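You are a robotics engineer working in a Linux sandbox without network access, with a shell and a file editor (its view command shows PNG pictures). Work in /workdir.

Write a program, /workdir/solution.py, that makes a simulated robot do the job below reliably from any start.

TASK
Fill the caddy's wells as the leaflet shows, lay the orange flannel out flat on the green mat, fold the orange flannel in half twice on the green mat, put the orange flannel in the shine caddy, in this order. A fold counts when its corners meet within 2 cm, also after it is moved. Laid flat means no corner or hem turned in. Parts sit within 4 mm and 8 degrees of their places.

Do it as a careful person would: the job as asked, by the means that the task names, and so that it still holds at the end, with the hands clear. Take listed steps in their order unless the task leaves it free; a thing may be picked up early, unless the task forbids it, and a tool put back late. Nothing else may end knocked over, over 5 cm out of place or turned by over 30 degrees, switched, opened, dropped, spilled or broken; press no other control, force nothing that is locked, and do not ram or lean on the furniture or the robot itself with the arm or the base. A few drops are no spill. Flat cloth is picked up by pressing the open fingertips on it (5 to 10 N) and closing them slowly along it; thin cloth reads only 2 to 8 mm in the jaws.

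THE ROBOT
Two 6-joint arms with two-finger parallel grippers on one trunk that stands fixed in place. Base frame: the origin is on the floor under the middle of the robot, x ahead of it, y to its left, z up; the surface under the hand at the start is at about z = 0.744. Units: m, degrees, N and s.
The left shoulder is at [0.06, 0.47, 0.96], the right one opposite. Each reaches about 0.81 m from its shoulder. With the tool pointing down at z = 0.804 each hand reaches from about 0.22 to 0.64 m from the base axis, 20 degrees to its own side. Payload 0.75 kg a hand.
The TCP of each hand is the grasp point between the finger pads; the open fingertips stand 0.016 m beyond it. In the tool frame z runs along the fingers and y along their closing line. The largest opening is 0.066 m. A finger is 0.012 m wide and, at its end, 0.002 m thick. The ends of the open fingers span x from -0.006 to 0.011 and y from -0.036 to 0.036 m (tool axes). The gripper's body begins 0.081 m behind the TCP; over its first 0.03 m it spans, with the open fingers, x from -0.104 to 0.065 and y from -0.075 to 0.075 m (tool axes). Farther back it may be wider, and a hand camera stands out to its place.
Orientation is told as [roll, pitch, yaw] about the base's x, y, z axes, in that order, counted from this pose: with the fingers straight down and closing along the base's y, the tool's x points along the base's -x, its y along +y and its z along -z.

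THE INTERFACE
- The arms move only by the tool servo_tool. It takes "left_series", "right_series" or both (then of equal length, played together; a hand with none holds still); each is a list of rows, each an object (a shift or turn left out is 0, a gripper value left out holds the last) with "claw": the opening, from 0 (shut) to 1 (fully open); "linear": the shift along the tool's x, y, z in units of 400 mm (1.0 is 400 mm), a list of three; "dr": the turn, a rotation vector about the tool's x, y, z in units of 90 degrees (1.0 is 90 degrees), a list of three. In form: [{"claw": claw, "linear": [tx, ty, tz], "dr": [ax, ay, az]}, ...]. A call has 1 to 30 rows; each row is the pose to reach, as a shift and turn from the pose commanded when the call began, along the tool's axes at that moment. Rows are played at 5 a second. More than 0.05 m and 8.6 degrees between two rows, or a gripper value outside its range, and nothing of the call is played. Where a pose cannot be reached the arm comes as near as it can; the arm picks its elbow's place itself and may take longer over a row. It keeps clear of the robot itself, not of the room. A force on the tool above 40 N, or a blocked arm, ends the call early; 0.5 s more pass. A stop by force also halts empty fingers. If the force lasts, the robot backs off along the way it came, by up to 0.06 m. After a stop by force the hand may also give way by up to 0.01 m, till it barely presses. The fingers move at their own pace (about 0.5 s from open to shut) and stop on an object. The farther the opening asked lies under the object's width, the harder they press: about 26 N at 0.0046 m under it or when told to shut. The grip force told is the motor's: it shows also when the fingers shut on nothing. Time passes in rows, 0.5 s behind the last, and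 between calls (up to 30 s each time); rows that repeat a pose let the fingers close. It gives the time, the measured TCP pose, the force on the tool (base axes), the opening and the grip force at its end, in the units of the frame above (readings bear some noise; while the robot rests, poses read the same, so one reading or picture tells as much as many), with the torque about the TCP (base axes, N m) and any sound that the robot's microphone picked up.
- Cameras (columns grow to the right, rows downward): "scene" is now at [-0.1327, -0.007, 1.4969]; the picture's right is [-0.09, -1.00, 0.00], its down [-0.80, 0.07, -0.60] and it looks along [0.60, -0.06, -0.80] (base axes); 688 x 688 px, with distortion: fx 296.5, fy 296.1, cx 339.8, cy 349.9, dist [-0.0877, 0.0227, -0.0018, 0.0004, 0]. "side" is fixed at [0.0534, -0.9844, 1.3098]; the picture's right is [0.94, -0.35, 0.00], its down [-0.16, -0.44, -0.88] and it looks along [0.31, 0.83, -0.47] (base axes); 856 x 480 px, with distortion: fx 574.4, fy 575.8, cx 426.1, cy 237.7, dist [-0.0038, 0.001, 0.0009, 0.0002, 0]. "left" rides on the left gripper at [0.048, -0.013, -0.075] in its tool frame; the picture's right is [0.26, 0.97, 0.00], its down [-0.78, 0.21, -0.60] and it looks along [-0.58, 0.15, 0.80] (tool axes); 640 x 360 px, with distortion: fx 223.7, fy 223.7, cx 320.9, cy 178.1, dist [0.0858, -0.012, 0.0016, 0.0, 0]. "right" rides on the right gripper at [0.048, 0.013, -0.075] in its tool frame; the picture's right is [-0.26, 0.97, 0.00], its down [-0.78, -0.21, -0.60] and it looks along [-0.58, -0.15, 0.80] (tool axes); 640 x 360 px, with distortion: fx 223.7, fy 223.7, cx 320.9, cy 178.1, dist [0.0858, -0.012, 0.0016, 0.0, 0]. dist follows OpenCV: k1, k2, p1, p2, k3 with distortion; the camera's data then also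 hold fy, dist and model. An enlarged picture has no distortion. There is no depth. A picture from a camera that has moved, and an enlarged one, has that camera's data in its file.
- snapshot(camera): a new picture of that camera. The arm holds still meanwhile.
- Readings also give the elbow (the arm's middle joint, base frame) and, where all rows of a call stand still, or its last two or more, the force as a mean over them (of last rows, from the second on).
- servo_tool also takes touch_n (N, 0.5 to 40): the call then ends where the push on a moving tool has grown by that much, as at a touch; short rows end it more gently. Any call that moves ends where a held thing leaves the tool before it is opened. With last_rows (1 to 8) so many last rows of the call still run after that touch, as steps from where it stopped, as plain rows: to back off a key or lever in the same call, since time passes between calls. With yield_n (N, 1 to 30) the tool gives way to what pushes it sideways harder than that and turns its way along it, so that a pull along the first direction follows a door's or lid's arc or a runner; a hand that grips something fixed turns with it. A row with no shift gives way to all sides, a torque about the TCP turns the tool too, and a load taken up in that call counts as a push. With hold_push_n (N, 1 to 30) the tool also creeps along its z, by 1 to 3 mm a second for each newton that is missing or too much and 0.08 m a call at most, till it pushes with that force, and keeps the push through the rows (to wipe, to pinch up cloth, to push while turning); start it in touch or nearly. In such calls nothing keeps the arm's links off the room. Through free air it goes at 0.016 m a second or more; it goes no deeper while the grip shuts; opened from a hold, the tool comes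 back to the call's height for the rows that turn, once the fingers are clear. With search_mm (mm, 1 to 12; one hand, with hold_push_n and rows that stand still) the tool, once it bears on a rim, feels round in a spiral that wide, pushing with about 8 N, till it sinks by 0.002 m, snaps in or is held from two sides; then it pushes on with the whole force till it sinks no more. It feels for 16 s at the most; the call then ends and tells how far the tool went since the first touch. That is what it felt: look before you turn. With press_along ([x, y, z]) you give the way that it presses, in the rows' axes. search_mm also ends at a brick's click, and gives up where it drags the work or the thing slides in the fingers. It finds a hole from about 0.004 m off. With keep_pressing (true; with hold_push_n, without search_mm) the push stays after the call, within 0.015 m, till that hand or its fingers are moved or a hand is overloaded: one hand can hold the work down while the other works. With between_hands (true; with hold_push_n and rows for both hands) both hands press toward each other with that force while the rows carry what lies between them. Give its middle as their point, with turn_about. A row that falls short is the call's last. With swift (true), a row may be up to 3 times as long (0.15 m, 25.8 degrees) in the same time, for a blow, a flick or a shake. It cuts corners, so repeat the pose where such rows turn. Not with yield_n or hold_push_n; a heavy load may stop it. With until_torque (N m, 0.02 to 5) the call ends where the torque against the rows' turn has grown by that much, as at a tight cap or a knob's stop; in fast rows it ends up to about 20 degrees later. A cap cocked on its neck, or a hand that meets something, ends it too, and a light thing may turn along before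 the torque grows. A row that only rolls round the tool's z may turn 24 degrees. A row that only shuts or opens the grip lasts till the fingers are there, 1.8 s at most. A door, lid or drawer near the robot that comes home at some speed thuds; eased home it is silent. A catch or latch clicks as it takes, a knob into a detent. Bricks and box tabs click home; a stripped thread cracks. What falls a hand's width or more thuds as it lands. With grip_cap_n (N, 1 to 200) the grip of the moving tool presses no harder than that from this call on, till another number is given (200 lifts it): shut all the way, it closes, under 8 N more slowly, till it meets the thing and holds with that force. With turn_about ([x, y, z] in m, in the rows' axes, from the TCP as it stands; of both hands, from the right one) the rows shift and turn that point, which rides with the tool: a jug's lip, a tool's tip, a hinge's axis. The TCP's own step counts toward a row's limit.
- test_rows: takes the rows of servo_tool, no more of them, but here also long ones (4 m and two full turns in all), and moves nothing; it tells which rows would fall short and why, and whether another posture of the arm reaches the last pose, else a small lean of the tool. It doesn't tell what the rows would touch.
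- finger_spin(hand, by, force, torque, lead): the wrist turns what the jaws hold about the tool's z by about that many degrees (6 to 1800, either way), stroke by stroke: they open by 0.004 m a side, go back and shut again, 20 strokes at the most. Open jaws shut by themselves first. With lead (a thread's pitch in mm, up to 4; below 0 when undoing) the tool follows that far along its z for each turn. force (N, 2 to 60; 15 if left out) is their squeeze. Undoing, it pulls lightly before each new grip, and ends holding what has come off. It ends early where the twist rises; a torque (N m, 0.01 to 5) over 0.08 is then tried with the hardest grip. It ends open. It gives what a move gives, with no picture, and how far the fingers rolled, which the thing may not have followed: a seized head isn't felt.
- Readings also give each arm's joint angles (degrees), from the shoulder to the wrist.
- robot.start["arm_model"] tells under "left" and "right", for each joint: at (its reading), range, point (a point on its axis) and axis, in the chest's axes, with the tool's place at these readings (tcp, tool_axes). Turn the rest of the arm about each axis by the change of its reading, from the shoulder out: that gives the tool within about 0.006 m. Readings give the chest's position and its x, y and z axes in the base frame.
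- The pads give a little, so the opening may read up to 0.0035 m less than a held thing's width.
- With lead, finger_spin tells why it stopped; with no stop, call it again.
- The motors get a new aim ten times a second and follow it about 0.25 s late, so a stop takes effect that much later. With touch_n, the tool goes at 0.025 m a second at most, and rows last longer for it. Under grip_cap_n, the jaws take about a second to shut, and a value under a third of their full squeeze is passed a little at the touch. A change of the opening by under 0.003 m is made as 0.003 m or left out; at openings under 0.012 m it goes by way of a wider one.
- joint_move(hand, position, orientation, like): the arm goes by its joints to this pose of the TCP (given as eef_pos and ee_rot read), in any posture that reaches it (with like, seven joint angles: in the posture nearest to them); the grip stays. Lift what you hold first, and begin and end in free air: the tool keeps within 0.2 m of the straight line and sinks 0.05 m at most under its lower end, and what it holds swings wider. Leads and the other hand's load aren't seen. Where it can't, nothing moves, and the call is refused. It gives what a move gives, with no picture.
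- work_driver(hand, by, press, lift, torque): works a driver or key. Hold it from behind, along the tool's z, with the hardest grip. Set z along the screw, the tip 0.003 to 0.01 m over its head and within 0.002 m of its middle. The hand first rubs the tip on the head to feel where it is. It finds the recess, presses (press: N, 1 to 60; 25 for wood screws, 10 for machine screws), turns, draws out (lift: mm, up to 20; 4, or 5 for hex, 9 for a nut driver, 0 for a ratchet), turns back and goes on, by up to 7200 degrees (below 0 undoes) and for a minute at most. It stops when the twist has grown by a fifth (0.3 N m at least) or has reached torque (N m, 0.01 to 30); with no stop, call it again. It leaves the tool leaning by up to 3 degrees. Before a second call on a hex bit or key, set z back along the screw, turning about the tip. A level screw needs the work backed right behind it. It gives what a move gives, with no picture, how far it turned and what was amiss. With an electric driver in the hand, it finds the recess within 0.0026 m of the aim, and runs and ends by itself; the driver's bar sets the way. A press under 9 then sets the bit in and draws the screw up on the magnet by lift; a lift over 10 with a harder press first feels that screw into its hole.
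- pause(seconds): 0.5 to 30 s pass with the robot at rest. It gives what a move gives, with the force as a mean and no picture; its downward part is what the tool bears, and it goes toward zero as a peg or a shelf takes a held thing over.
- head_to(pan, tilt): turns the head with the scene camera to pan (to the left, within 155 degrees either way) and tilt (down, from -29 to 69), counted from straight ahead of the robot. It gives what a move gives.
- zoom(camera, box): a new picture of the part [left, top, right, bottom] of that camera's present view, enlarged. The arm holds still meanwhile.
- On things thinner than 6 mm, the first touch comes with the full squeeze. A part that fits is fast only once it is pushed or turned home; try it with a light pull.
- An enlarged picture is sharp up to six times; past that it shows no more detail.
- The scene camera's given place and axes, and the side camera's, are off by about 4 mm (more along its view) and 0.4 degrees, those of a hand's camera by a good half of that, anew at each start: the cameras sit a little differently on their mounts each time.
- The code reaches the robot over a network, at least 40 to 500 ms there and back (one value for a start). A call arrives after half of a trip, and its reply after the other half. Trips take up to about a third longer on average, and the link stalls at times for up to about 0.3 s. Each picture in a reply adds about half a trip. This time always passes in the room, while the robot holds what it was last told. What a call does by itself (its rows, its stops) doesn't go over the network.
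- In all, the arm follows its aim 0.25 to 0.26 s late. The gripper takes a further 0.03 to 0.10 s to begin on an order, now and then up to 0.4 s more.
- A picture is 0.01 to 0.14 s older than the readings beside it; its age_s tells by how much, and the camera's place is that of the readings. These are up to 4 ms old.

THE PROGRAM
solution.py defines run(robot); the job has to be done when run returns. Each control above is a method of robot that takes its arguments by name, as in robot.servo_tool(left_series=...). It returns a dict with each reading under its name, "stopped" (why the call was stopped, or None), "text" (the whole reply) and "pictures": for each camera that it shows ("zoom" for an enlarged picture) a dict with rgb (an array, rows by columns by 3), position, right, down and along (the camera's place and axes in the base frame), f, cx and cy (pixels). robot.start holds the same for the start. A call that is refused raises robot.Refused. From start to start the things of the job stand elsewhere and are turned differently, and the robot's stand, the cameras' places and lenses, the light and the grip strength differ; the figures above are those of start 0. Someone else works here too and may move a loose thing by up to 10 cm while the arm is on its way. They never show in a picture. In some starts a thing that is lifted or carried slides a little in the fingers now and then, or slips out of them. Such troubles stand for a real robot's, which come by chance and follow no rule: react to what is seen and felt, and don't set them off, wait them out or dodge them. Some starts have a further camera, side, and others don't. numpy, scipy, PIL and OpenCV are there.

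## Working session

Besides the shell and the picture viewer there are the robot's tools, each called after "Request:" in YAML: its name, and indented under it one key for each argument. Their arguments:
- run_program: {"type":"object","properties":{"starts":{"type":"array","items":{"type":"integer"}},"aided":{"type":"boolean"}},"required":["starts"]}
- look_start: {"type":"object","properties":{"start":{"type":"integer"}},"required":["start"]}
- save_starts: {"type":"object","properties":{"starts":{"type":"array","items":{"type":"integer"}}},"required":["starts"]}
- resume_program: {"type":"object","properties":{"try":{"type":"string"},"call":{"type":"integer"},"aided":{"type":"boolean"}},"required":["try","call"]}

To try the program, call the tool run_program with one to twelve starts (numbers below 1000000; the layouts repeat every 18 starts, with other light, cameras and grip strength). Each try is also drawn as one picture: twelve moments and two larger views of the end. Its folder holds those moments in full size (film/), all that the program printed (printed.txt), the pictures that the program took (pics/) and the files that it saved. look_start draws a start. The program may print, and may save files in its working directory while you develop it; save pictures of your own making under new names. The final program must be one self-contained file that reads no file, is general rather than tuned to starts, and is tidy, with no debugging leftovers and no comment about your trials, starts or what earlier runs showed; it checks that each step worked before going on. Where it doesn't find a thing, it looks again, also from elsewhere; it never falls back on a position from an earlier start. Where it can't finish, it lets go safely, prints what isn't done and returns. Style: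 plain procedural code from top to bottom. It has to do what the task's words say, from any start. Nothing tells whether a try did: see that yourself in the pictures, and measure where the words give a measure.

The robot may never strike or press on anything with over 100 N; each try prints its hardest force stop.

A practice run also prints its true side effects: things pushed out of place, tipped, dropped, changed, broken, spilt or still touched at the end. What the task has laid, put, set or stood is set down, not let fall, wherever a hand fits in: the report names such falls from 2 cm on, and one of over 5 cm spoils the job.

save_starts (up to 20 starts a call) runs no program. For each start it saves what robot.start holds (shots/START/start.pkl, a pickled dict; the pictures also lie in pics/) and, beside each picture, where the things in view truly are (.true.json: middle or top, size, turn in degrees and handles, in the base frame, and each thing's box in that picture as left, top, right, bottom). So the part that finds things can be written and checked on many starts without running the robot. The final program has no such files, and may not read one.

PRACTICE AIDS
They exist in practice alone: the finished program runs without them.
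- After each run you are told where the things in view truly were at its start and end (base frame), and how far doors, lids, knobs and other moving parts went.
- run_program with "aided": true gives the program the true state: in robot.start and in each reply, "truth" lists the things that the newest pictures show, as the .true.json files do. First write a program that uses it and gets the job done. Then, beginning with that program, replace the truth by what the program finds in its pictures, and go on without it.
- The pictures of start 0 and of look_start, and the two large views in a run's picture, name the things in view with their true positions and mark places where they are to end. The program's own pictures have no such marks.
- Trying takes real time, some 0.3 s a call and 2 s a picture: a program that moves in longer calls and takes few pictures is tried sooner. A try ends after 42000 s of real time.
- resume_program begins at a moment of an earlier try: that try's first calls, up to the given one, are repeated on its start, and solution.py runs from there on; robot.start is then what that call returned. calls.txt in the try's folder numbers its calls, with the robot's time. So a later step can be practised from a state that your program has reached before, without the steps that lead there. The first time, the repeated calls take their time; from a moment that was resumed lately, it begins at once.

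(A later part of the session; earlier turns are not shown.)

```bash
cd /workdir && cat dev/35_*.py dev/40_*.py
```

```text
# ---------------------------------------------------------------- seeing the flannel

FLANNEL = 0.27  # the length of its sides
FIRST_STRIPE = 0.064  # how far from each hem a red stripe runs
SPREAD = 0.016  # a hem that shows less amiss than this has nothing turned in
CLOTH_Z = 0.745
CELL = 0.001


def tints_at(view, points):
    """The warmth, redness and glow seen at points. The flannel's warmth is over 1 where it faces the camera, less on folds."""
    colours = sample(log_colours(view, 0.6), project(view, points))
    red, green, blue = np.moveaxis(np.where(colours > 0, colours - state["bench"], 0), -1, 0)
    redness = red - green - 0.39 * (red - blue)
    red = np.where(colours[..., 0] > math.log(256), np.maximum(red, green + 0.7 * (green - blue)), red)  # overexposed
    return red - blue, redness, 1.8 * red - blue


def map_flannel(view, low, high, cell=CELL):
    """Maps of the flannel from above, or None."""
    grid = level_grid(low, high, cell, CLOTH_Z)
    warmth, redness, glow = tints_at(view, grid)
    over_caddy = np.all(np.abs(to_frame(state["caddy"], grid)[..., :2] - [0.008, -0.008]) < CADDY_HALF + 0.012 + cell, -1)
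    cores = patches(opened(glow > 1.0, 3), 0.0004 / cell ** 2)
    near = cv2.distanceTransform(np.uint8(~np.any(cores, 0)), cv2.DIST_L2, 3) * cell < 0.012 if cores else False
    found = patches(near & np.where(over_caddy, glow > 1.0, warmth > 0.4), 0.008 / cell ** 2)
    if not found:
        return None
    mask = max(found, key=lambda patch: np.maximum(glow[patch] - 1.1, 0).sum())
    redness, sheen = redness - np.median(redness[mask]), np.maximum(np.median(warmth[mask]) - warmth, 0)
    return {"grid": grid, "warmth": warmth, "stripes": redness - 0.25 * sheen, "mask": filled(mask)}


def outline_of(flannel):
    """The outline as evenly spaced points, anticlockwise from above."""
    rows = max(cv2.findContours(flannel["mask"].astype(np.uint8), cv2.RETR_EXTERNAL, cv2.CHAIN_APPROX_NONE)[0], key=len)
    points = gaussian_filter1d(flannel["grid"][rows[:, 0, 1], rows[:, 0, 0]], 0.8, axis=0, mode="wrap")
    if cv2.contourArea(points[:, :2].astype(np.float32), True) < 0:
        points = points[::-1]
    points = np.r_[points, points[:1]]
    run = np.r_[0, np.cumsum(np.linalg.norm(np.diff(points, axis=0), axis=1))]
    return np.stack([np.interp(np.arange(0, run[-1], CELL), run, points[:, k]) for k in range(3)], -1)


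def mapped(flannel, name, points):
    """Values of one of the flannel's maps at points."""
    cells = (np.asarray(points) - flannel["grid"][0, 0])[..., 1::-1] / CELL
    return sample(flannel[name].astype(np.float32), cells)


def stripe_depths(flannel, start, end):
    """How far to the left of a line a stripe runs along it, near its start, its middle and its end."""
    depths = np.arange(0.011, 0.102, CELL)
    lines = start + np.linspace(0.04, 0.96, 60)[:, None, None] * (end - start) + depths[:, None] * np.cross(UP, unit(end - start))
    redness = gaussian_filter1d(mapped(flannel, "stripes", lines), 1.0, axis=1)
    contrast = np.clip(redness[:, 7:-7] - np.maximum(redness[:, :-14], redness[:, 14:]), -0.02, 0.15)
    return depths[7:-7][contrast.reshape(3, 20, -1).mean(1).argmax(1)]


def dent_depths(flannel, start, end):
    """How far to the left of a line the flannel begins, at a hundred places along it."""
    depths = np.arange(-0.02, 0.08, CELL)
    lines = np.linspace(start, end, 100)[:, None] + depths[:, None] * np.cross(UP, unit(end - start))
    return depths[((mapped(flannel, "mask", lines) > 0.5) | (depths == depths[-1])).argmax(1)]


def courses(outline, blur):
    """The bearing of the outline at each of its points, smoothed over so many of them."""
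    tangents = gaussian_filter1d(outline, blur, axis=0, order=1, mode="wrap")
    return np.arctan2(tangents[:, 1], tangents[:, 0])


def stripe_contrast(flannel, starts, bearings, reaches):
    """How clearly a stripe runs along each ray from starts, up to 1."""
    ways = np.stack([np.cos(bearings), np.sin(bearings), 0 * bearings], -1)[..., None, None, :]
    points = starts[..., None, None, :] + reaches[:, None, None] * ways + np.c_[[-0.007, 0.0, 0.007]] * np.cross(UP, ways)
    redness = np.where(mapped(flannel, "mask", points) > 0.99, mapped(flannel, "stripes", points), np.nan)
    return np.nan_to_num(np.clip(redness[..., 1] - redness[..., ::2].max(-1), -0.05, 0.2)).mean(-1) / 0.2


def hem_signs(flannel):
    """For each point of the outline: how clearly a stripe meets it squarely, and how much it looks like a thin edge."""
    outline, course = flannel["outline"], courses(flannel["outline"], 12)
    slants = np.radians(np.arange(-60, 61, 7.5))
    contrast = stripe_contrast(flannel, outline[:, None], course[:, None] + math.pi / 2 + slants, np.arange(0.004, 0.032, 0.002))
    best = contrast.max(1)
    crossing = (best == maximum_filter1d(best, 31, mode="wrap")) * np.clip(3 * best - 0.5, 0, 1) * np.exp(
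        -(slants[contrast.argmax(1)] / 0.6) ** 4)
    inward = np.stack([-np.sin(course), np.cos(course), 0 * course], -1)
    beside = stripe_contrast(flannel, outline[:, None] + np.c_[np.arange(0.052, 0.071, 0.002)] * inward[:, None],
                             np.repeat(course[:, None], 10, 1), np.arange(-0.012, 0.013, 0.003)).max(1)
    return crossing, np.clip(2 * beside, 0, 1), mapped(flannel, "warmth", outline + 0.003 * inward) - np.percentile(flannel["warmth"][flannel["mask"]], 60)


def find_hems(flannel):
    """Stretches of the outline, running anticlockwise, each with a score that tells how much it looks like a hem.

    Three stripes cross a hem squarely, and a fourth runs beside it."""
    outline, fine = flannel["outline"], courses(flannel["outline"], 4)
    bends = np.abs(wrapped(np.roll(fine, -10) - np.roll(fine, 10)))
    kinks = (bends > 0.85) & (bends == maximum_filter1d(bends, 15, mode="wrap"))
    crossing, beside, rim = hem_signs(flannel)
    runs = []
    for middle in {*np.flatnonzero(crossing > 0.1), *range(0, len(outline), 40)}:
        halves, stripes = [], 0.6 * crossing[middle]
        for way in (-1, 1):
            half = (middle + way * np.arange(170)) % len(outline)
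            stripe = 55 + np.argmax(crossing[half[55:100]])
            crossed = crossing[half[stripe]] * (np.abs(wrapped(fine[half[:stripe - 8]] - fine[middle])).max() < 1.2)
            first, last = (stripe + 10, stripe + 60) if crossed > 0.1 else (0, 135)
            halves.append(half[:first + np.argmax(np.r_[kinks[half[first:last]], True]) + 1])
            stripes += crossed
        run = np.r_[halves[0][:0:-1], halves[1]]
        chord = outline[run[-1]] - outline[run[0]]
        length = np.linalg.norm(chord)
        if length > 0.13:
            runs.append(((0.3 + stripes) * (1 + beside[run].mean()) * math.exp(2 * min(np.median(rim[run]), -0.1))
                         * length ** 3 / (CELL * len(run)) ** 2 * (1 - 0.25 * unit(chord)[1]), run))
    hems = []
    for score, run in sorted(runs, key=lambda run: -run[0]):
        if not any(run[len(run) // 2] in hem for _, hem in hems):
            hems.append((score, run))
    return [(score, outline[hem]) for score, hem in hems]


def near_hem(flannel, yaw):
    """The left and right corner of the edge that faces the robot, and by how much it differs from a spread hem."""
    outline = outline_of(flannel)
    depth = outline @ heading(yaw)
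    edge = outline[(depth < depth.min() + 0.06) & (np.abs(wrapped(courses(outline, 4) - yaw + math.pi / 2)) < 0.9)]
    dx, dy, x, y = cv2.fitLine(edge[:, :2].astype(np.float32) / CELL, cv2.DIST_HUBER, 0, 0.01, 0.01).ravel()
    frame = (x * CELL, y * CELL, yaw + wrapped(math.atan2(dy, dx) + math.pi / 2 - yaw, math.pi))
    local = to_frame(frame, flannel["grid"][flannel["mask"]])
    ends = np.percentile(local[local[:, 0] < 0.04, 1], (99.8, 0.2))
    left, right = from_frame(frame, [[0.0, end, CLOTH_Z] for end in ends])
    gaps = np.linalg.norm(outline - np.array([left, right])[:, None], axis=2).min(1)
    state["why"] = np.round(1000 * np.array([*gaps, np.abs(dent_depths(flannel, left, right)[6:-6]).max(), *(stripe_depths(flannel, left, right) - FIRST_STRIPE), ends[0] - ends[1]]))
    return left, right, max(*gaps, np.abs(dent_depths(flannel, left, right)[6:-6]).max(), 0.7 * abs(ends[0] - ends[1] - FLANNEL),
                            np.abs(stripe_depths(flannel, left, right) - FIRST_STRIPE).max())


def fit_box(outline):
    """The corners where the four straight sides of an outline meet: far left, near left, near right, far right."""
    yaw = wrapped(math.radians(cv2.minAreaRect(outline[:, :2].astype(np.float32))[2]), math.pi / 2)
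    local = to_frame((0, 0, yaw), outline)
    low, high = local.min(0), local.max(0)
    sides = []
    for axis, bound in ((0, high), (1, high), (0, low), (1, low)):
        share = (local[:, 1 - axis] - low[1 - axis]) / (high - low)[1 - axis]
        side = outline[(np.abs(local[:, axis] - bound[axis]) < 0.4 * (high - low)[axis]) & (np.abs(share - 0.5) < 0.36)]
        if len(side) < 10:
            return from_frame((0, 0, yaw), [[high[0], high[1], CLOTH_Z], [low[0], high[1], CLOTH_Z],
                                            [low[0], low[1], CLOTH_Z], [high[0], low[1], CLOTH_Z]])
        dx, dy, x, y = cv2.fitLine(side[:, :2].astype(np.float32) / CELL, cv2.DIST_HUBER, 0, 0.01, 0.01).ravel()
        sides.append(np.cross([x * CELL, y * CELL, 1.0], [dx, dy, 0.0]))
    meets = np.cross(sides, np.roll(sides, -1, 0))
    return np.c_[meets[:, :2] / meets[:, 2:], [CLOTH_Z] * 4]


def describe(flannel):
    flannel["outline"] = outline_of(flannel)
    flannel["middle"] = flannel["grid"][flannel["mask"]].mean(0)
    flannel["area"] = flannel["mask"].sum() * CELL ** 2
    flannel["box"] = box = fit_box(flannel["outline"])
    flannel["sides"] = np.linalg.norm(box - np.roll(box, 1, 0), axis=1)
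    flannel["gaps"] = np.linalg.norm(flannel["outline"] - box[:, None], axis=2).min(1)
    flannel["dents"] = np.array([dent_depths(flannel, box[k], box[(k + 1) % 4]) for k in range(4)])
    flannel["tucks"] = FIRST_STRIPE - np.array([stripe_depths(flannel, box[k], box[(k + 1) % 4]) for k in range(4)])
    flannel["frame"] = np.r_[box.mean(0)[:2], bearing(box[0] + box[3] - box[1] - box[2])]
    return flannel


def look_at_flannel():
    """Finds the flannel in a wide view and maps it from an enlarged one. The hands must be out of the way."""
    for attempt in range(3):
        view = scene_view()
        state["bench"] = bench_seen(view)
        rough = map_flannel(view, BENCH_LOW, BENCH_HIGH, 0.003)
        if rough is not None:
            points = rough["grid"][rough["mask"]]
            low, high = points.min(0) - 0.025, points.max(0) + 0.025
            flannel = map_flannel(scene_zoom(corners_of(np.r_[(low + high)[:2] / 2, 0], (high - low) / 2, CLOTH_Z)),
                                  low, high)
            if flannel is not None:
                return describe(flannel)
    raise Trouble("the flannel was not found")


# ---------------------------------------------------------------- handling cloth


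def pressing(hand, point, facing, pitch=0, tilt=np.zeros(3)):
    """A free pose with both fingertips on the surface at a point, pitched about as asked, or None."""
    for lean in sorted(range(-44, 45, 2), key=lambda lean: abs(lean - pitch)):
        heel = 0.0035 + 0.003 * abs(math.sin(math.radians(lean)))
        pose = leaning(hand, surface_at(point) + heel * UP, facing, heading(facing), [lean], tilt)
        if pose is not None:
            return pose
    return None


def thickness(hand):
    """What the shut jaws hold, with what their squeeze takes away."""
    return opening(hand) + 0.000022 * state["readings"][hand + "_finger_force"]


def holding(hands):
    return all(opening(hand) > 0.001 for hand in hands)


def bear_down(hands, push):
    """Has the motors press the fingertips straight down with a force, where they stand."""
    aims = {}
    for hand in hands:
        q, first = readings_for(hand, *state["goal"][hand]), state["aim"][hand]
        state["push"][hand], state["going"][hand] = push, np.array([0.0, push > 0, 0.0, 0.0, 0.0, 0.0])
        aims[hand] = [blend(hand, first, motor_aim(hand, q, state["going"][hand]), share, False) for share in (0.25, 0.5, 0.75, 1.0)]
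    play(aims)


def slide_jaws(shifts, width):
    """Brings the pressing jaws slowly to a width, while each hand moves by its shift. Near their end they shut at once."""
    first, starts, push = max(opening(hand) for hand in shifts), goals(shifts), max(state["push"].values())
    for _ in range(4):
        now = max(opening(hand) for hand in shifts)
        widths = np.linspace(now, width, math.ceil(abs(width - now) / 0.0045 + 1e-6) + 1)[1:]
        widths = np.repeat(np.r_[widths[:-1][widths[:-1] > 0.012], width], 2)
        shares = (np.convolve(np.r_[now, widths], [0.5, 0.5], "valid") - first) / (width - first)
        if not follow({hand: [shifted(starts[hand], shift * share) for share in shares] for hand, shift in shifts.items()},
                      widths=widths)["stopped"]:
            break
        for hand, shift in shifts.items():
            state["goal"][hand] = shifted(starts[hand], shift * (opening(hand) - first) / (width - first))
        bear_down(shifts, push)
    set_jaws({hand: width for hand in shifts})


def rise(hands, shift):
    """Lifts the hands off the surface that they pressed on."""
    bear_down(hands, 0.0)
    go(goals(hands), shift, step=0.012)


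def press(poses, push):
    """Sets the fingertips down exactly, from just above, and presses."""
    go(poses, 0.004 * UP, step=0.007)
    settle(poses, 0.0008, 3)
    go(poses, step=0.004)
    bear_down(poses, push)


def pinch(poses, shifts, width, push=8.0, lift=0.02 * UP):
    """From above their poses, presses the open fingertips on the cloth, closes them along it and lifts a little.

    Each hand moves by its shift as the jaws gather the cloth. One that stays empty tries again, more firmly."""
    empty = poses
    for more in (0.0, 3.0):
        go(empty, 0.025 * UP, step=0.02, jaws=width)
        press(empty, push + more)
        peek(empty, "push")
        slide_jaws({hand: shifts[hand] for hand in empty}, 0.0)
        peek(empty, "shut")
        rise(empty, lift)
        peek(empty, "up")
        empty = {hand: pose for hand, pose in empty.items() if thickness(hand) < 0.0017}
        if not empty:
            return True
    return False


def let_go(hands):
    """Opens the jaws over the cloth and lifts them clear of it."""
    set_jaws({hand: 0.04 for hand in hands}, 4)
    go(goals(hands), 0.06 * UP, step=0.02)


def pat(point):
    """Presses the cloth down at a point with the shut fingertips of the nearer hand."""
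    hand = nearer_first(point)[0]
    pose = pressing(hand, point, bearing(outward(hand, point)))
    if pose is not None:
        approach({hand: pose}, 0.1)
        go({hand: pose}, 0.04 * UP, step=0.02, jaws=0.0)
        settle([hand], 0.001, 2)
        go({hand: pose}, 0.003 * UP, step=0.006)
        bear_down([hand], 10.0)
        rise([hand], 0.08 * UP)


def stroke(end, way, push=6.0):
    """One finger holds the cloth down while the other strokes it along a way to an end. False if no hand reaches it."""
    for pitch, hand in itertools.product((0, 14, 28), nearer_first(end)):
        facing = bearing(way) + math.copysign(math.pi / 2, np.cross(way, outward(hand, end))[2])
        last = pressing(hand, end - FULL_OPENING / 2 * way, facing, pitch, 2.5 * way)
        first = last and shifted(last, -0.028 * way)
        if first and is_free(hand, *first):
            log("STROKE", hand, end, "%.0f" % math.degrees(facing), pitch)
            park([other(hand)])
            approach({hand: first})
            go({hand: first}, 0.03 * UP, step=0.02, jaws=FULL_OPENING - 0.056)
            press({hand: first}, push)
            go({hand: last}, 0.001 * UP, step=0.003, jaws=FULL_OPENING)
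            peek([hand], "swept")
            rise([hand], 0.06 * UP)
            return True
    return False


def crimp(point, way):
    """Raises a low ridge at a point and opens it again, so that a hem that stood up beside it lies down."""
    for pitch, hand in itertools.product((0, 14, 28), nearer_first(point)):
        facing = bearing(way) + math.copysign(math.pi / 2, np.cross(way, outward(hand, point))[2])
        pose = pressing(hand, point, facing, pitch)
        if pose is not None:
            approach({hand: pose})
            go({hand: pose}, 0.03 * UP, step=0.02, jaws=0.038)
            press({hand: pose}, 8.0)
            set_jaws({hand: 0.022}, 6)
            set_jaws({hand: 0.044}, 8)
            rise([hand], 0.06 * UP)
            return


def smooth_corner(flannel):
    """Strokes outward over the corner that lacks most."""
    corner, gap = flannel["box"][flannel["gaps"].argmax()], flannel["gaps"].max()
    way = level(corner - flannel["middle"])
    return stroke(corner - max(0.003, 2 * gap - 0.045) * way, way)


def drag(starts, ends):
    """Presses the shut fingertips of both hands on the cloth at two points and slides it. False if they can't reach."""
    for hands, facing in itertools.product((HANDS, HANDS[::-1]), np.radians([70, 55, 40, 25, 10])):
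        first, last = ({hand: pressing(hand, point, -SIDE[hand] * facing, 10) for hand, point in zip(hands, points)}
                       for points in (starts, ends))
        if None not in [*first.values(), *last.values()] and apart(first) and apart(last):
            approach(first)
            go(first, 0.02 * UP, step=0.02, jaws=0.0)
            press(first, 5.0)
            go(last, step=0.008)
            rise(HANDS, 0.06 * UP)
            return True
    return False


def slide_flannel(flannel, place):
    """Draws the open flannel to a place by the two corners that lead. False if the hands can't do that."""
    corners = corners_of((0.0, 0.0, 0.0), (0.105, 0.105), CLOTH_Z)
    lead = corners[np.argsort(corners @ to_frame(flannel["frame"], np.r_[place[:2], 0.0]))[2:]]
    lead = lead[np.argsort(-lead[:, 1])]
    return drag(from_frame(flannel["frame"], lead), from_frame(place, lead))
```

```bash
cd /workdir && cat dev/45_*.py dev/50_*.py
```

```text
# ---------------------------------------------------------------- holding the flannel by a hem

HEM = 0.03  # how much of a hem is gathered into the jaws
HEM_WIDTH = 0.04
SIDE_GAP = 0.018  # how far from its ends both hands pinch a hem
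HANGING = 0.24  # how far the flannel hangs down from them
FACE_TO_FACE = {"left": math.pi, "right": 0.0}
# Reach and rise of the hands as the free hem meets the mat. It has to brush the mat first, or it tucks under.
BRUSH = ((-0.087, 0.042), (-0.087, 0.022), (-0.04, 0.009), (0.008, -0.004), (0.053, -0.036), (0.097, -0.077), (0.14, -0.108),
         (0.18, -0.132))


def line_of(left, right):
    """The middle, bearing and length of the line from a point on the right to one on the left."""
    return (left + right) / 2, bearing(left - right), np.linalg.norm((left - right)[:2])


def hem_spot(hem, index):
    """A point of a hem, and the way into the flannel from there."""
    near = hem[max(index - 14, 0):index + 15]
    return near.mean(0), np.cross(UP, level(near[-1] - near[0]))


def hem_grip(hand, spot, toward, pitch):
    """A pose with the open jaws astride a hem at a spot, facing along the hem toward a point, or None."""
    point, inward = spot
    inside, along = point + (HEM - HEM_WIDTH / 2) * inward, np.cross(inward, UP)
    if np.all(np.abs(to_frame(state["caddy"], inside)[:2]) < CADDY_HALF + 0.025):
        return None
    return pressing(hand, inside, bearing(along if along @ (toward - point) > 0 else -along), pitch)


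def hem_grips(spots):
    """Poses of both hands at two spots of a hem, or None if they have no room there."""
    for pitch in (14, 22, 30):
        poses = {hand: hem_grip(hand, spots[hand], spots[other(hand)][0], pitch) for hand in HANDS}
        if None in poses.values():
            break
        if apart(poses):
            return poses
    return None


def pinch_hem(poses, spots):
    """Gathers a hem against the fingers that stand on the cloth. False, with the hands clear, if one stays empty."""
    approach({hand: shifted(pose, -0.015 * heading(attitude(pose[1])[0])) for hand, pose in poses.items()})
    if pinch(poses, {hand: (HEM_WIDTH / 2 + 0.001) * spots[hand][1] for hand in poses}, HEM_WIDTH):
        log("HEM", ["%.4f" % thickness(hand) for hand in poses])
        return True
    let_go(poses)
    return False


def hem_hold(place, reach, height, span):
    """Poses of the hands that face each other, span apart, at a height over the mat and so far beyond a place."""
    middle, across = from_frame(place, [reach, 0.0, MAT_Z + height]), place[2] + math.pi / 2
    for least in range(0, 50, 6):
        poses = {hand: carrying(hand, middle + SIDE[hand] * span / 2 * heading(across), across + FACE_TO_FACE[hand],
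                                14 * heading(across + FACE_TO_FACE[hand]), least) for hand in HANDS}
        if apart(poses):
            break
    return poses


def carry_hem(place, stages, span, step):
    """Takes the hem in both hands through stages, each a reach beyond a place and a height."""
    path = [hem_hold(place, reach, height, span) for reach, height in stages]
    follow({hand: [poses[hand] for poses in path] for hand in HANDS}, step=step)


def brush_stages(place, length):
    """The stages that land a hem, this far below the hands, at a place. They keep clear of the robot's stand."""
    reaches, rises = np.transpose(BRUSH)
    lacking = np.maximum(PLATFORM_X + 0.025 - place[0] - reaches[:3], 0)
    return np.c_[reaches + np.r_[lacking, lacking[2] * np.array([0.6, 0.4, 0.2, 0.0, 0.0])], length + rises]


def lift_by_hem(poses, spots, span, place):
    """Both hands pinch a hem, peel the flannel off and carry it, this far apart, to a place. False if they missed."""
    if not pinch_hem(poses, spots):
        return False
    middle, across, _ = line_of(held_point("left"), held_point("right"))
    peeled = np.r_[(middle + 0.04 * (spots["left"][1] + spots["right"][1]))[:2], across - math.pi / 2]
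    reach, height = brush_stages(place, HANGING)[0]
    way = np.r_[from_frame(place, [reach, 0.0, 0.0])[:2] - peeled[:2], wrapped(place[2] - peeled[2])]
    path = [hem_hold(peeled, 0.0, 0.18, span)] + [hem_hold(peeled + share * way, 0.0, height, span) for share in np.linspace(0, 1, 5)]
    follow({hand: [poses[hand] for poses in path] for hand in HANDS}, step=0.025)
    return holding(HANDS)


def land_hem(place, span, lowerings):
    """Lands the free hem of the hanging flannel at a place, and again from other heights till it lies spread there.

    Gives the frame at the middle of that hem, or None if it isn't spread, and the frame that the hands went along."""
    region = corners_of(np.r_[from_frame(place, [0.03, 0, 0])[:2], place[2]], (0.1, FLANNEL / 2 + 0.05), CLOTH_Z)
    track, free, miss = place, None, np.zeros(3)
    for count, (lower, change) in enumerate(zip(lowerings, np.diff(lowerings, prepend=0.0))):
        track = np.r_[from_frame(track, [change, 0.0, 0.0] - miss)[:2], place[2]]
        stages = brush_stages(track, HANGING - lower)
        if count:
            carry_hem(track, [(0.09, stages[0, 1])], span, 0.03)
        carry_hem(track, stages[:2], span, 0.025)
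        peek(HANDS, "hang")
        carry_hem(track, stages[2:], span, 0.06)
        flannel = map_flannel(scene_zoom(region), region.min(0), region.max(0))
        VIEWS[-1][1]["tag"] = "look free"; cloth("free")
        if flannel is None or not holding(HANDS):
            return None, track
        left, right, flaw = near_hem(flannel, place[2])
        log("FREE", np.ravel([to_frame(place, c)[:2] for c in (left, right)]), "flaw %.3f" % flaw)
        middle, across, _ = line_of(left, right)
        free = np.r_[middle[:2], across - math.pi / 2] if flaw < SPREAD else None
        miss = to_frame(place, middle) * (flaw < SPREAD, flaw < 2 * SPREAD, 0.0)
        if free is not None and miss[0] > -0.017 and abs(miss[1]) < 0.012:
            break
    return free, track


def lay_out(track, span):
    """Lays the rest of the flannel down beyond its landed hem, short of the leaflet."""
    reach = min(0.24, state["mat"][0] + MAT_HALF - 0.015 - track[0])
    carry_hem(track, [(reach - 0.02, 0.06), (reach, 0.02)], span, 0.02)


def near_spots(flannel):
    """The spots for both hands at the ends of the near hem."""
    left, right, _ = near_hem(flannel, state["mat"][2])
    along, dents = level(right - left), dent_depths(flannel, left, right)
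    ends = [end + SIDE[hand] * SIDE_GAP * along + np.median(dent) * np.cross(UP, along)
            for hand, end, dent in zip(HANDS, (left, right), (dents[4:12], dents[-12:-4]))]
    return {hand: (end, np.cross(UP, level(ends[1] - ends[0]))) for hand, end in zip(HANDS, ends)}


# ---------------------------------------------------------------- laying the flannel flat

def work_place():
    """The frame on the mat where the flannel is to lie: as near the middle between the arms as the mat allows."""
    wanted = to_frame(state["mat"], [0.445, 0.0, 0.0])
    return np.r_[from_frame(state["mat"], np.clip(wanted, (-0.02, -0.03, 0.0), (0.042, 0.03, 0.0)))[:2], state["mat"][2]]


def landing():
    """The frame at the middle of the flannel's near hem, when it lies at that place."""
    return np.r_[from_frame(work_place(), [-FLANNEL / 2, 0.0, 0.0])[:2], state["mat"][2]]


def lane():
    """The frame at which both hands take a hem best, clear of the caddy and of the bench's edge."""
    return np.array([landing()[0], max(landing()[1], 0.0), state["mat"][2]])


def is_spread(flannel):
    """Whether the flannel lies in one layer, with nothing turned in but perhaps the tips of its corners."""
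    dents = np.abs(flannel["dents"][:, 20:-20]).max()
    log("FLAT? dents %.3f gaps %.3f tucks %.3f" % (dents, flannel["gaps"].max(), flannel["tucks"].max()))
    return (dents < SPREAD and flannel["gaps"].max() < 0.045 and flannel["tucks"].max() < 0.013
            and flannel["sides"].min() > 0.955 * FLANNEL and flannel["area"] > 0.95 * FLANNEL ** 2)


def is_flat(flannel):
    return is_spread(flannel) and flannel["gaps"].max() < SPREAD and flannel["area"] > 0.98 * FLANNEL ** 2


def lies_on_mat(flannel):
    return np.abs(to_frame(state["mat"], flannel["box"])[:, :2]).max() < MAT_HALF + 0.007


def trail(hand):
    """Lifts the held flannel till it hangs free and trails it to the left, between the arms."""
    point, end = held_point(hand), np.array([lane()[0] + 0.06, 0.18 + lane()[1] if hand == "left" else 0.15, 0.0])
    start, facing = at_height([end[0], max(end[1] - 0.45, state["mat"][1] - 0.15)], 0.0), -SIDE[hand] * math.pi / 2
    rolls = [wrapped(angle - bearing(outward(hand, place))) for angle, place in ((facing_of(hand), point), (facing, start))]
    path = []
    for share, z in ((0.0, 0.86), (0.1, 1.0), (0.3, 1.12), (0.6, 1.13), (1.0, 1.11)):
        place = at_height(point + share * (start - point), z)
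        path.append(carrying(hand, place, bearing(outward(hand, place)) + rolls[0] + share * (rolls[1] - rolls[0])))
    follow({hand: path}, step=0.04)
    follow({hand: [carrying(hand, at_height(start + share * (end - start), MAT_Z + height), facing)
                   for share, height in ((0.3, 0.3), (0.58, 0.23), (0.82, 0.11), (0.93, 0.035), (1.0, 0.012))]}, step=0.03)


def release():
    """Lays down whatever the hands hold and clears them away."""
    held = [hand for hand in HANDS if 0.001 < opening(hand) < 0.015]
    if len(held) == 1 and held_point(held[0])[2] > MAT_Z + 0.06:
        park([other(held[0])])
        trail(held[0])
    if held:
        let_go(held)
    park(HANDS)


def hang_out(flannel):
    """One hand lifts the flannel by a place as far from its middle as it can reach, and trails it between the arms."""
    depths = cv2.distanceTransform(flannel["mask"].astype(np.uint8), cv2.DIST_L2, 3) * CELL
    points = flannel["grid"][::6, ::6][depths[::6, ::6] > 0.015]
    for point in points[np.argsort(-np.linalg.norm(points - flannel["middle"], axis=1))]:
        hand, in_caddy = "left" if point[1] > 0 else "right", to_frame(state["caddy"], point)
        if np.all(np.abs(in_caddy - TRAY_MIDDLE)[:2] < 0.07) or np.any(np.abs(in_caddy[:2]) > CADDY_HALF + 0.03):
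            pose = pressing(hand, point, bearing(outward(hand, point)))
            if pose is not None:
                log("HANG OUT", hand, point)
                approach({hand: pose})
                if pinch({hand: pose}, {hand: np.zeros(3)}, HEM_WIDTH):
                    trail(hand)
                return
    raise Trouble("the flannel is out of reach")


def draw(hem):
    """One hand pinches a hem toward its leading end and pulls it to the lane. False if no hand can do that."""
    side = "left" if hem[len(hem) // 2][1] > lane()[1] else "right"
    target = at_height([max(lane()[0] + 0.025, 0.33), lane()[1] - SIDE[side] * 0.04], MAT_Z + 0.03)
    for share, hand in itertools.product((0.22, 0.12, 0.0, -0.15), (side, other(side))):
        point, inward = spot = hem_spot(hem, round(len(hem) * (0.5 + SIDE[side] * share)))
        if np.linalg.norm((target - point)[:2]) < 0.05 or level(target - point) @ inward > 0.4:
            continue
        pose = hem_grip(hand, spot, point + SIDE[hand] * np.cross(inward, UP), 0)
        if pose is not None:
            log("DRAW", hand, point, "%.0f" % math.degrees(bearing(inward)), target)
            if pinch_hem({hand: pose}, {hand: spot}):
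                facing = lane()[2] - SIDE[hand] * math.pi / 2 - SIDE[side] * 0.17
                follow({hand: [carrying(hand, at_height(point + 0.1 * (target - point), target[2]), facing_of(hand)),
                               carrying(hand, target, facing), carrying(hand, target - 0.014 * UP, facing)]}, step=0.02)
                go(goals([hand]), -HEM_WIDTH / 2 * heading(lane()[2]), step=0.005, jaws=HEM_WIDTH)
                go(goals([hand]), 0.06 * UP, step=0.02)
            return True
    return False


def turn_over(hem):
    """Both hands lift the flannel by the ends of a hem and lay it down away from the robot. False if they have no room."""
    gaps = round(SIDE_GAP / CELL) + np.array([0, 15, 30])
    for (first, last), hands in itertools.product(sorted(itertools.product(gaps, gaps), key=sum), (HANDS, HANDS[::-1])):
        spots = dict(zip(hands, (hem_spot(hem, first), hem_spot(hem, len(hem) - 1 - last))))
        poses = hem_grips(spots) if spots["left"][0][1] > spots["right"][0][1] - 0.05 else None
        if poses is not None:
            course = np.r_[hem[first:len(hem) - last:25], [hem[-1 - last]]]
            span = min(np.linalg.norm(np.diff(course, axis=0), axis=1).sum(), FLANNEL - 2 * SIDE_GAP)
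            place = landing() if len(hem) * CELL > 0.8 * FLANNEL else lane()
            log("TURN", hands[0], first, last, len(hem), np.ravel([spots[h][0][:2] for h in hands]), "span %.3f" % span)
            if lift_by_hem(poses, spots, span, place):
                lay_out(land_hem(place, span, (0.0, 0.012))[1], span)
            return True
    return False


def open_out(flannel):
    """Turns the flannel over by a likely hem, or draws a much likelier one within reach. False if neither can be done."""
    moves = [(weight * score, action, hem) for score, hem in find_hems(flannel)[:4] for weight, action in ((1.0, turn_over), (0.4, draw))]
    return any(action(hem) for _, action, hem in sorted(moves, key=lambda move: -move[0]))


def lay_flat():
    """Works on the flannel until it lies flat on the mat, and gives its map."""
    best, idle, strokes = 0.0, 0, 0
    for count in range(STYLE["rounds"]):
        flannel = seen("look round%d" % count)[0]
        flat = is_flat(flannel)
        if flat and lies_on_mat(flannel):
            return flannel
        if is_spread(flannel) and flannel["gaps"].max() >= SPREAD and strokes < 3 and smooth_corner(flannel):
            strokes += 1
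        else:
            idle = 0 if flannel["area"] > min(1.05 * best, 0.8 * FLANNEL ** 2) else idle + 1
            best, strokes = max(best, flannel["area"]), 0
            if idle == 4 or not (flat and slide_flannel(flannel, work_place()) or open_out(flannel)):
                best = 0.0
                hang_out(flannel)
        release()
    raise Trouble("the flannel would not lie flat")
```

```bash
cd /workdir && cat dev/60_*.py dev/70_*.py dev/80_*.py; cat dev/e40.py dev/e49.py
```

```text
# ---------------------------------------------------------------- folding

def folding_hand():
    """The hand that reaches both ends of the doubled flannel best."""
    return "left" if state["mat"][1] > 0.04 else "right"


def fold_place():
    """The frame at the middle of the open edge of the doubled flannel: on the mat, toward the folding hand."""
    room = MAT_HALF - np.array([FLANNEL / 4 + 0.025, FLANNEL / 2 + 0.01, 0.0])
    middle = np.clip(to_frame(state["mat"], [0.39, 0.09 * SIDE[folding_hand()], 0.0]), -room, room)
    return np.r_[from_frame(state["mat"], middle - [FLANNEL / 4, 0, 0])[:2], state["mat"][2]]


def first_fold(flannel):
    """Both hands take the near hem, lay the flannel down away from the robot and bring that hem back onto the other."""
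    spots, place = near_spots(flannel), fold_place()
    poses, span = hem_grips(spots), line_of(spots["left"][0], spots["right"][0])[2]
    if poses is None:
        slide_flannel(flannel, work_place()) or open_out(flannel)
    elif lift_by_hem(poses, spots, span, place):
        free, track = land_hem(place, span, (0.0, 0.007, -0.005, 0.014))
        if free is None:
            lay_out(track, span)
            return
        carry_hem(free, [(0.1, 0.07), (0.065, 0.042), (0.038, 0.028), (0.018, 0.018)], span, 0.014)
        settle(HANDS, 0.001, 2)
        go(hem_hold(free, 0.018 - HEM_WIDTH / 2, 0.018, span), step=0.004, jaws=HEM_WIDTH)
        go(goals(HANDS), 0.045 * UP, step=0.02)


def is_doubled(flannel):
    """Whether the flannel lies folded once on the mat. The upper layer's stripe shows where its hem lies."""
    depths = stripe_depths(flannel, *flannel["box"][1:3])
    log("DOUBLED", depths)
    return (flannel["gaps"].max() < 0.018 and np.abs(flannel["sides"][::2] - FLANNEL - 0.005).max() < 0.016
            and np.abs(flannel["sides"][1::2] - FLANNEL / 2 - 0.005).max() < 0.014
            and np.abs(depths - FIRST_STRIPE).max() < 0.018)


def covered(point):
    """The share of the mat round a point that the flannel covers, as the scene camera sees it."""
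    view = scene_zoom(corners_of(np.r_[point[:2], 0.0], (0.06, 0.06), CLOTH_Z))
    VIEWS[-1][1]["tag"] = "look near"
    return np.mean(tints_at(view, level_grid(point - 0.012, point + 0.012, CELL, CLOTH_Z))[0] > 0.6)


def second_fold(flannel):
    """One hand pinches both layers in the middle of the right hem and carries it onto the left one.

    The finger that stood outside the hem then sweeps the gathered flap over."""
    hand, (beside, target, corner, closed) = folding_hand(), flannel["box"]
    start, end = corner + STYLE["grip"] * unit(closed - corner), target + STYLE["grip"] * unit(beside - target)
    way, facing, half = level(end - start), bearing(closed - corner), HEM_WIDTH / 2
    pose = pressing(hand, start + (HEM - half) * way, facing, 0, 3.0 * way)
    if pose is None:
        raise Trouble("the flannel's hem is out of reach")

    def over(share, height, beyond=0.0, spread=0.0):
        point = at_height((1 - share) * (start + HEM * way) + share * (end - 0.044 * way) + beyond * way, MAT_Z + height)
        tilt = np.degrees(attitude(pose[1])[1] @ heading(facing)) * heading(facing)
        return carrying(hand, point + spread * carrying(hand, point + spread * way, facing, tilt)[1][:, 1], facing, tilt)

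    approach({hand: pose})
    if not pinch({hand: pose}, {hand: (half + 0.001) * way}, HEM_WIDTH, 10.0, 0.02 * UP + 0.015 * way):
        return
    move(hand, *over(0.26, 0.068), step=0.015)
    share = covered(corner + 0.03 * heading(facing) + 0.02 * way)
    log("THICK %.4f covered %.2f" % (thickness(hand), share)); cloth("lifted")
    if share > 0.3:  # the lower layer stayed behind
        follow({hand: [over(0.1, 0.035), over(0.0, 0.014, -0.012)]}, step=0.015)
        move(hand, *over(0.0, 0.014, -0.012 - half), step=0.004, jaws=HEM_WIDTH)
    else:
        follow({hand: [over(0.47, 0.09), over(0.62, 0.085), over(0.8, 0.058), over(0.95, 0.03), over(1.0, 0.018)]}, step=0.015)
        settle([hand], 0.001, 2)
        move(hand, *over(1.0, 0.012))
        peek([hand], "laid"); hand_view(hand); VIEWS[-1][1]["tag"] = "s laid"
        move(hand, *over(1.0, 0.012, 0.0, half), step=0.004, jaws=HEM_WIDTH)
        peek([hand], "opened")
        follow({hand: [over(1.0, 0.012, beyond, half) for beyond in (0.025, 0.048)]}, step=0.007)
    go(goals([hand]), 0.065 * UP, step=0.02)


def is_quartered(flannel):
    return flannel["gaps"].max() < 0.018 and np.abs(flannel["sides"] - FLANNEL / 2 - 0.005).max() < 0.02


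def closed_corner(flannel):
    """The number of the corner where both folds meet. It lies far right, and to the right once it has been drawn."""
    return np.argmax(flannel["box"] @ heading(-1.17))


def top_corner(flannel):
    """Where the open corner of the top layer belongs, as its stripes tell, and the ways from it along both hems."""
    before, corner, after = (flannel["box"][(closed_corner(flannel) + k) % 4] for k in (1, 2, 3))
    ways = level(after - corner), level(before - corner)
    depths = np.median(stripe_depths(flannel, before, corner)), np.median(stripe_depths(flannel, corner, after))
    point = corner + (np.array(depths) - FIRST_STRIPE + 0.004) @ ways
    log("TOP", np.round(1000 * np.array(depths)), point)
    return point + 0.008 * at_height(state["lens"]["position"] - point, 0.0), ways


def press_corners(flannel):
    """Pats down the place where the four corners of the twice folded flannel meet, and looks at it again."""
    corner = flannel["box"][closed_corner(flannel) - 2]
    pat(corner + 0.018 * level(flannel["box"].mean(0) - corner))
    park(HANDS)
    return seen("look patted")[0]


# ---------------------------------------------------------------- putting the flannel in the caddy

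TRAY_MIDDLE = np.array([0.04, 0.0, 0.0])  # in the caddy's frame
TRAY_HALF = np.array([0.0975, 0.115])
# The way of the closed corner over the tray's left wall: left of the tray's middle, height over its floor, and turn.
STOW_PATH = ((0.2, 0.023, -0.2), (0.15, 0.05, -0.4), (0.08, 0.05, -0.6), (0.0, 0.05, -0.6), (-0.05, 0.03, -0.6),
             (-0.07, 0.008, -0.6))


def stow(flannel):
    """The right hand pinches the closed corner, which keeps the layers together, and draws the flannel into the tray."""
    find_caddy([])
    corner = flannel["box"][closed_corner(flannel)]
    inward = level(flannel["box"].mean(0) - corner)
    pose = pressing("right", corner + 0.017 * inward, bearing(np.cross(inward, UP)), 0, 3.0 * inward)
    if pose is None:
        raise Trouble("the folded flannel is out of reach")
    approach({"right": pose})
    if not pinch({"right": pose}, {"right": 0.023 * inward}, 0.05, 9.0, 0.012 * UP):
        return
    log("THICK %.4f" % thickness("right")); cloth("up")
    start = to_frame(state["caddy"], held_point("right")) - TRAY_MIDDLE
    stages = [stage for stage in STOW_PATH[:-1] if stage[0] < start[1]] + [STOW_PATH[-1]]
    follow({"right": [carrying("right", from_frame(state["caddy"], TRAY_MIDDLE + [0.016, left, TRAY_Z + height]),
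                               state["caddy"][2] + math.pi / 4 + angle) for left, height, angle in stages]}, step=0.012)
    cloth("laid")
    set_jaws({"right": 0.03}, 4)
    go(goals(["right"]), 0.09 * UP, step=0.015)


def is_stowed(flannel):
    inside = np.abs(to_frame(state["caddy"], flannel["box"]) - TRAY_MIDDLE)[:, :2] < TRAY_HALF + (0.025, 0.008)
    return is_quartered(flannel) and inside.all()


# ---------------------------------------------------------------- the job

def carry_out(step, flannel, as_before, as_wanted):
    """Repeats a step while the flannel still lies as before. Gives its map once it lies as wanted, else None."""
    for _ in range(4):
        step(flannel)
        release()
        flannel = seen("look " + step.__name__)[0]
        if as_wanted(flannel):
            return flannel
        if not as_before(flannel):
            break
    return None


def fold_and_put_away(undone):
    """Lays the flannel flat, folds it twice and puts it in the caddy. Where a step spoils it, all begins again."""
    for _ in range(STYLE["tries"]):
        undone[:] = STEPS[1:]
        flannel = lay_flat()
        undone[:] = STEPS[2:]
        flannel = carry_out(first_fold, flannel, is_flat, is_doubled)
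        flannel = flannel and carry_out(second_fold, flannel, is_doubled, is_quartered)
        if flannel:
            undone[:] = STEPS[3:]
            flannel = carry_out(stow, press_corners(flannel), is_quartered, is_stowed)
            if flannel and is_stowed(press_corners(flannel)):
                undone.clear()
                return
    raise Trouble("the folds did not hold")


STEPS = ("fill the caddy's wells", "lay the flannel flat on the mat", "fold it twice", "put it in the caddy")

@guarded
def run(robot):
    prepare(robot)
    fill_wells()
    mark("filled")
    PEEK.update(["laid", "opened"])
    undone = []
    fold_and_put_away(undone)
    log("PAIRS", pairs(cloth("end")))

@guarded
def run(robot):
    restore(robot); PEEK.update(["opened", "laid", "push"])
    first_fold(look_at_flannel()); release()
    PEEK.difference_update(["push", "shut"])
    f = seen("look first_fold")[0]; is_doubled(f)
    second_fold(f); release()
    f = seen("look second_fold")[0]
    c, ex, ey = f["box"][1], level(f["box"][0] - f["box"][1]), level(f["box"][2] - f["box"][1])
    crimp(c + 0.032 * ey + 0.025 * ex, ey); release()
    f = seen("look crimped")[0]
```

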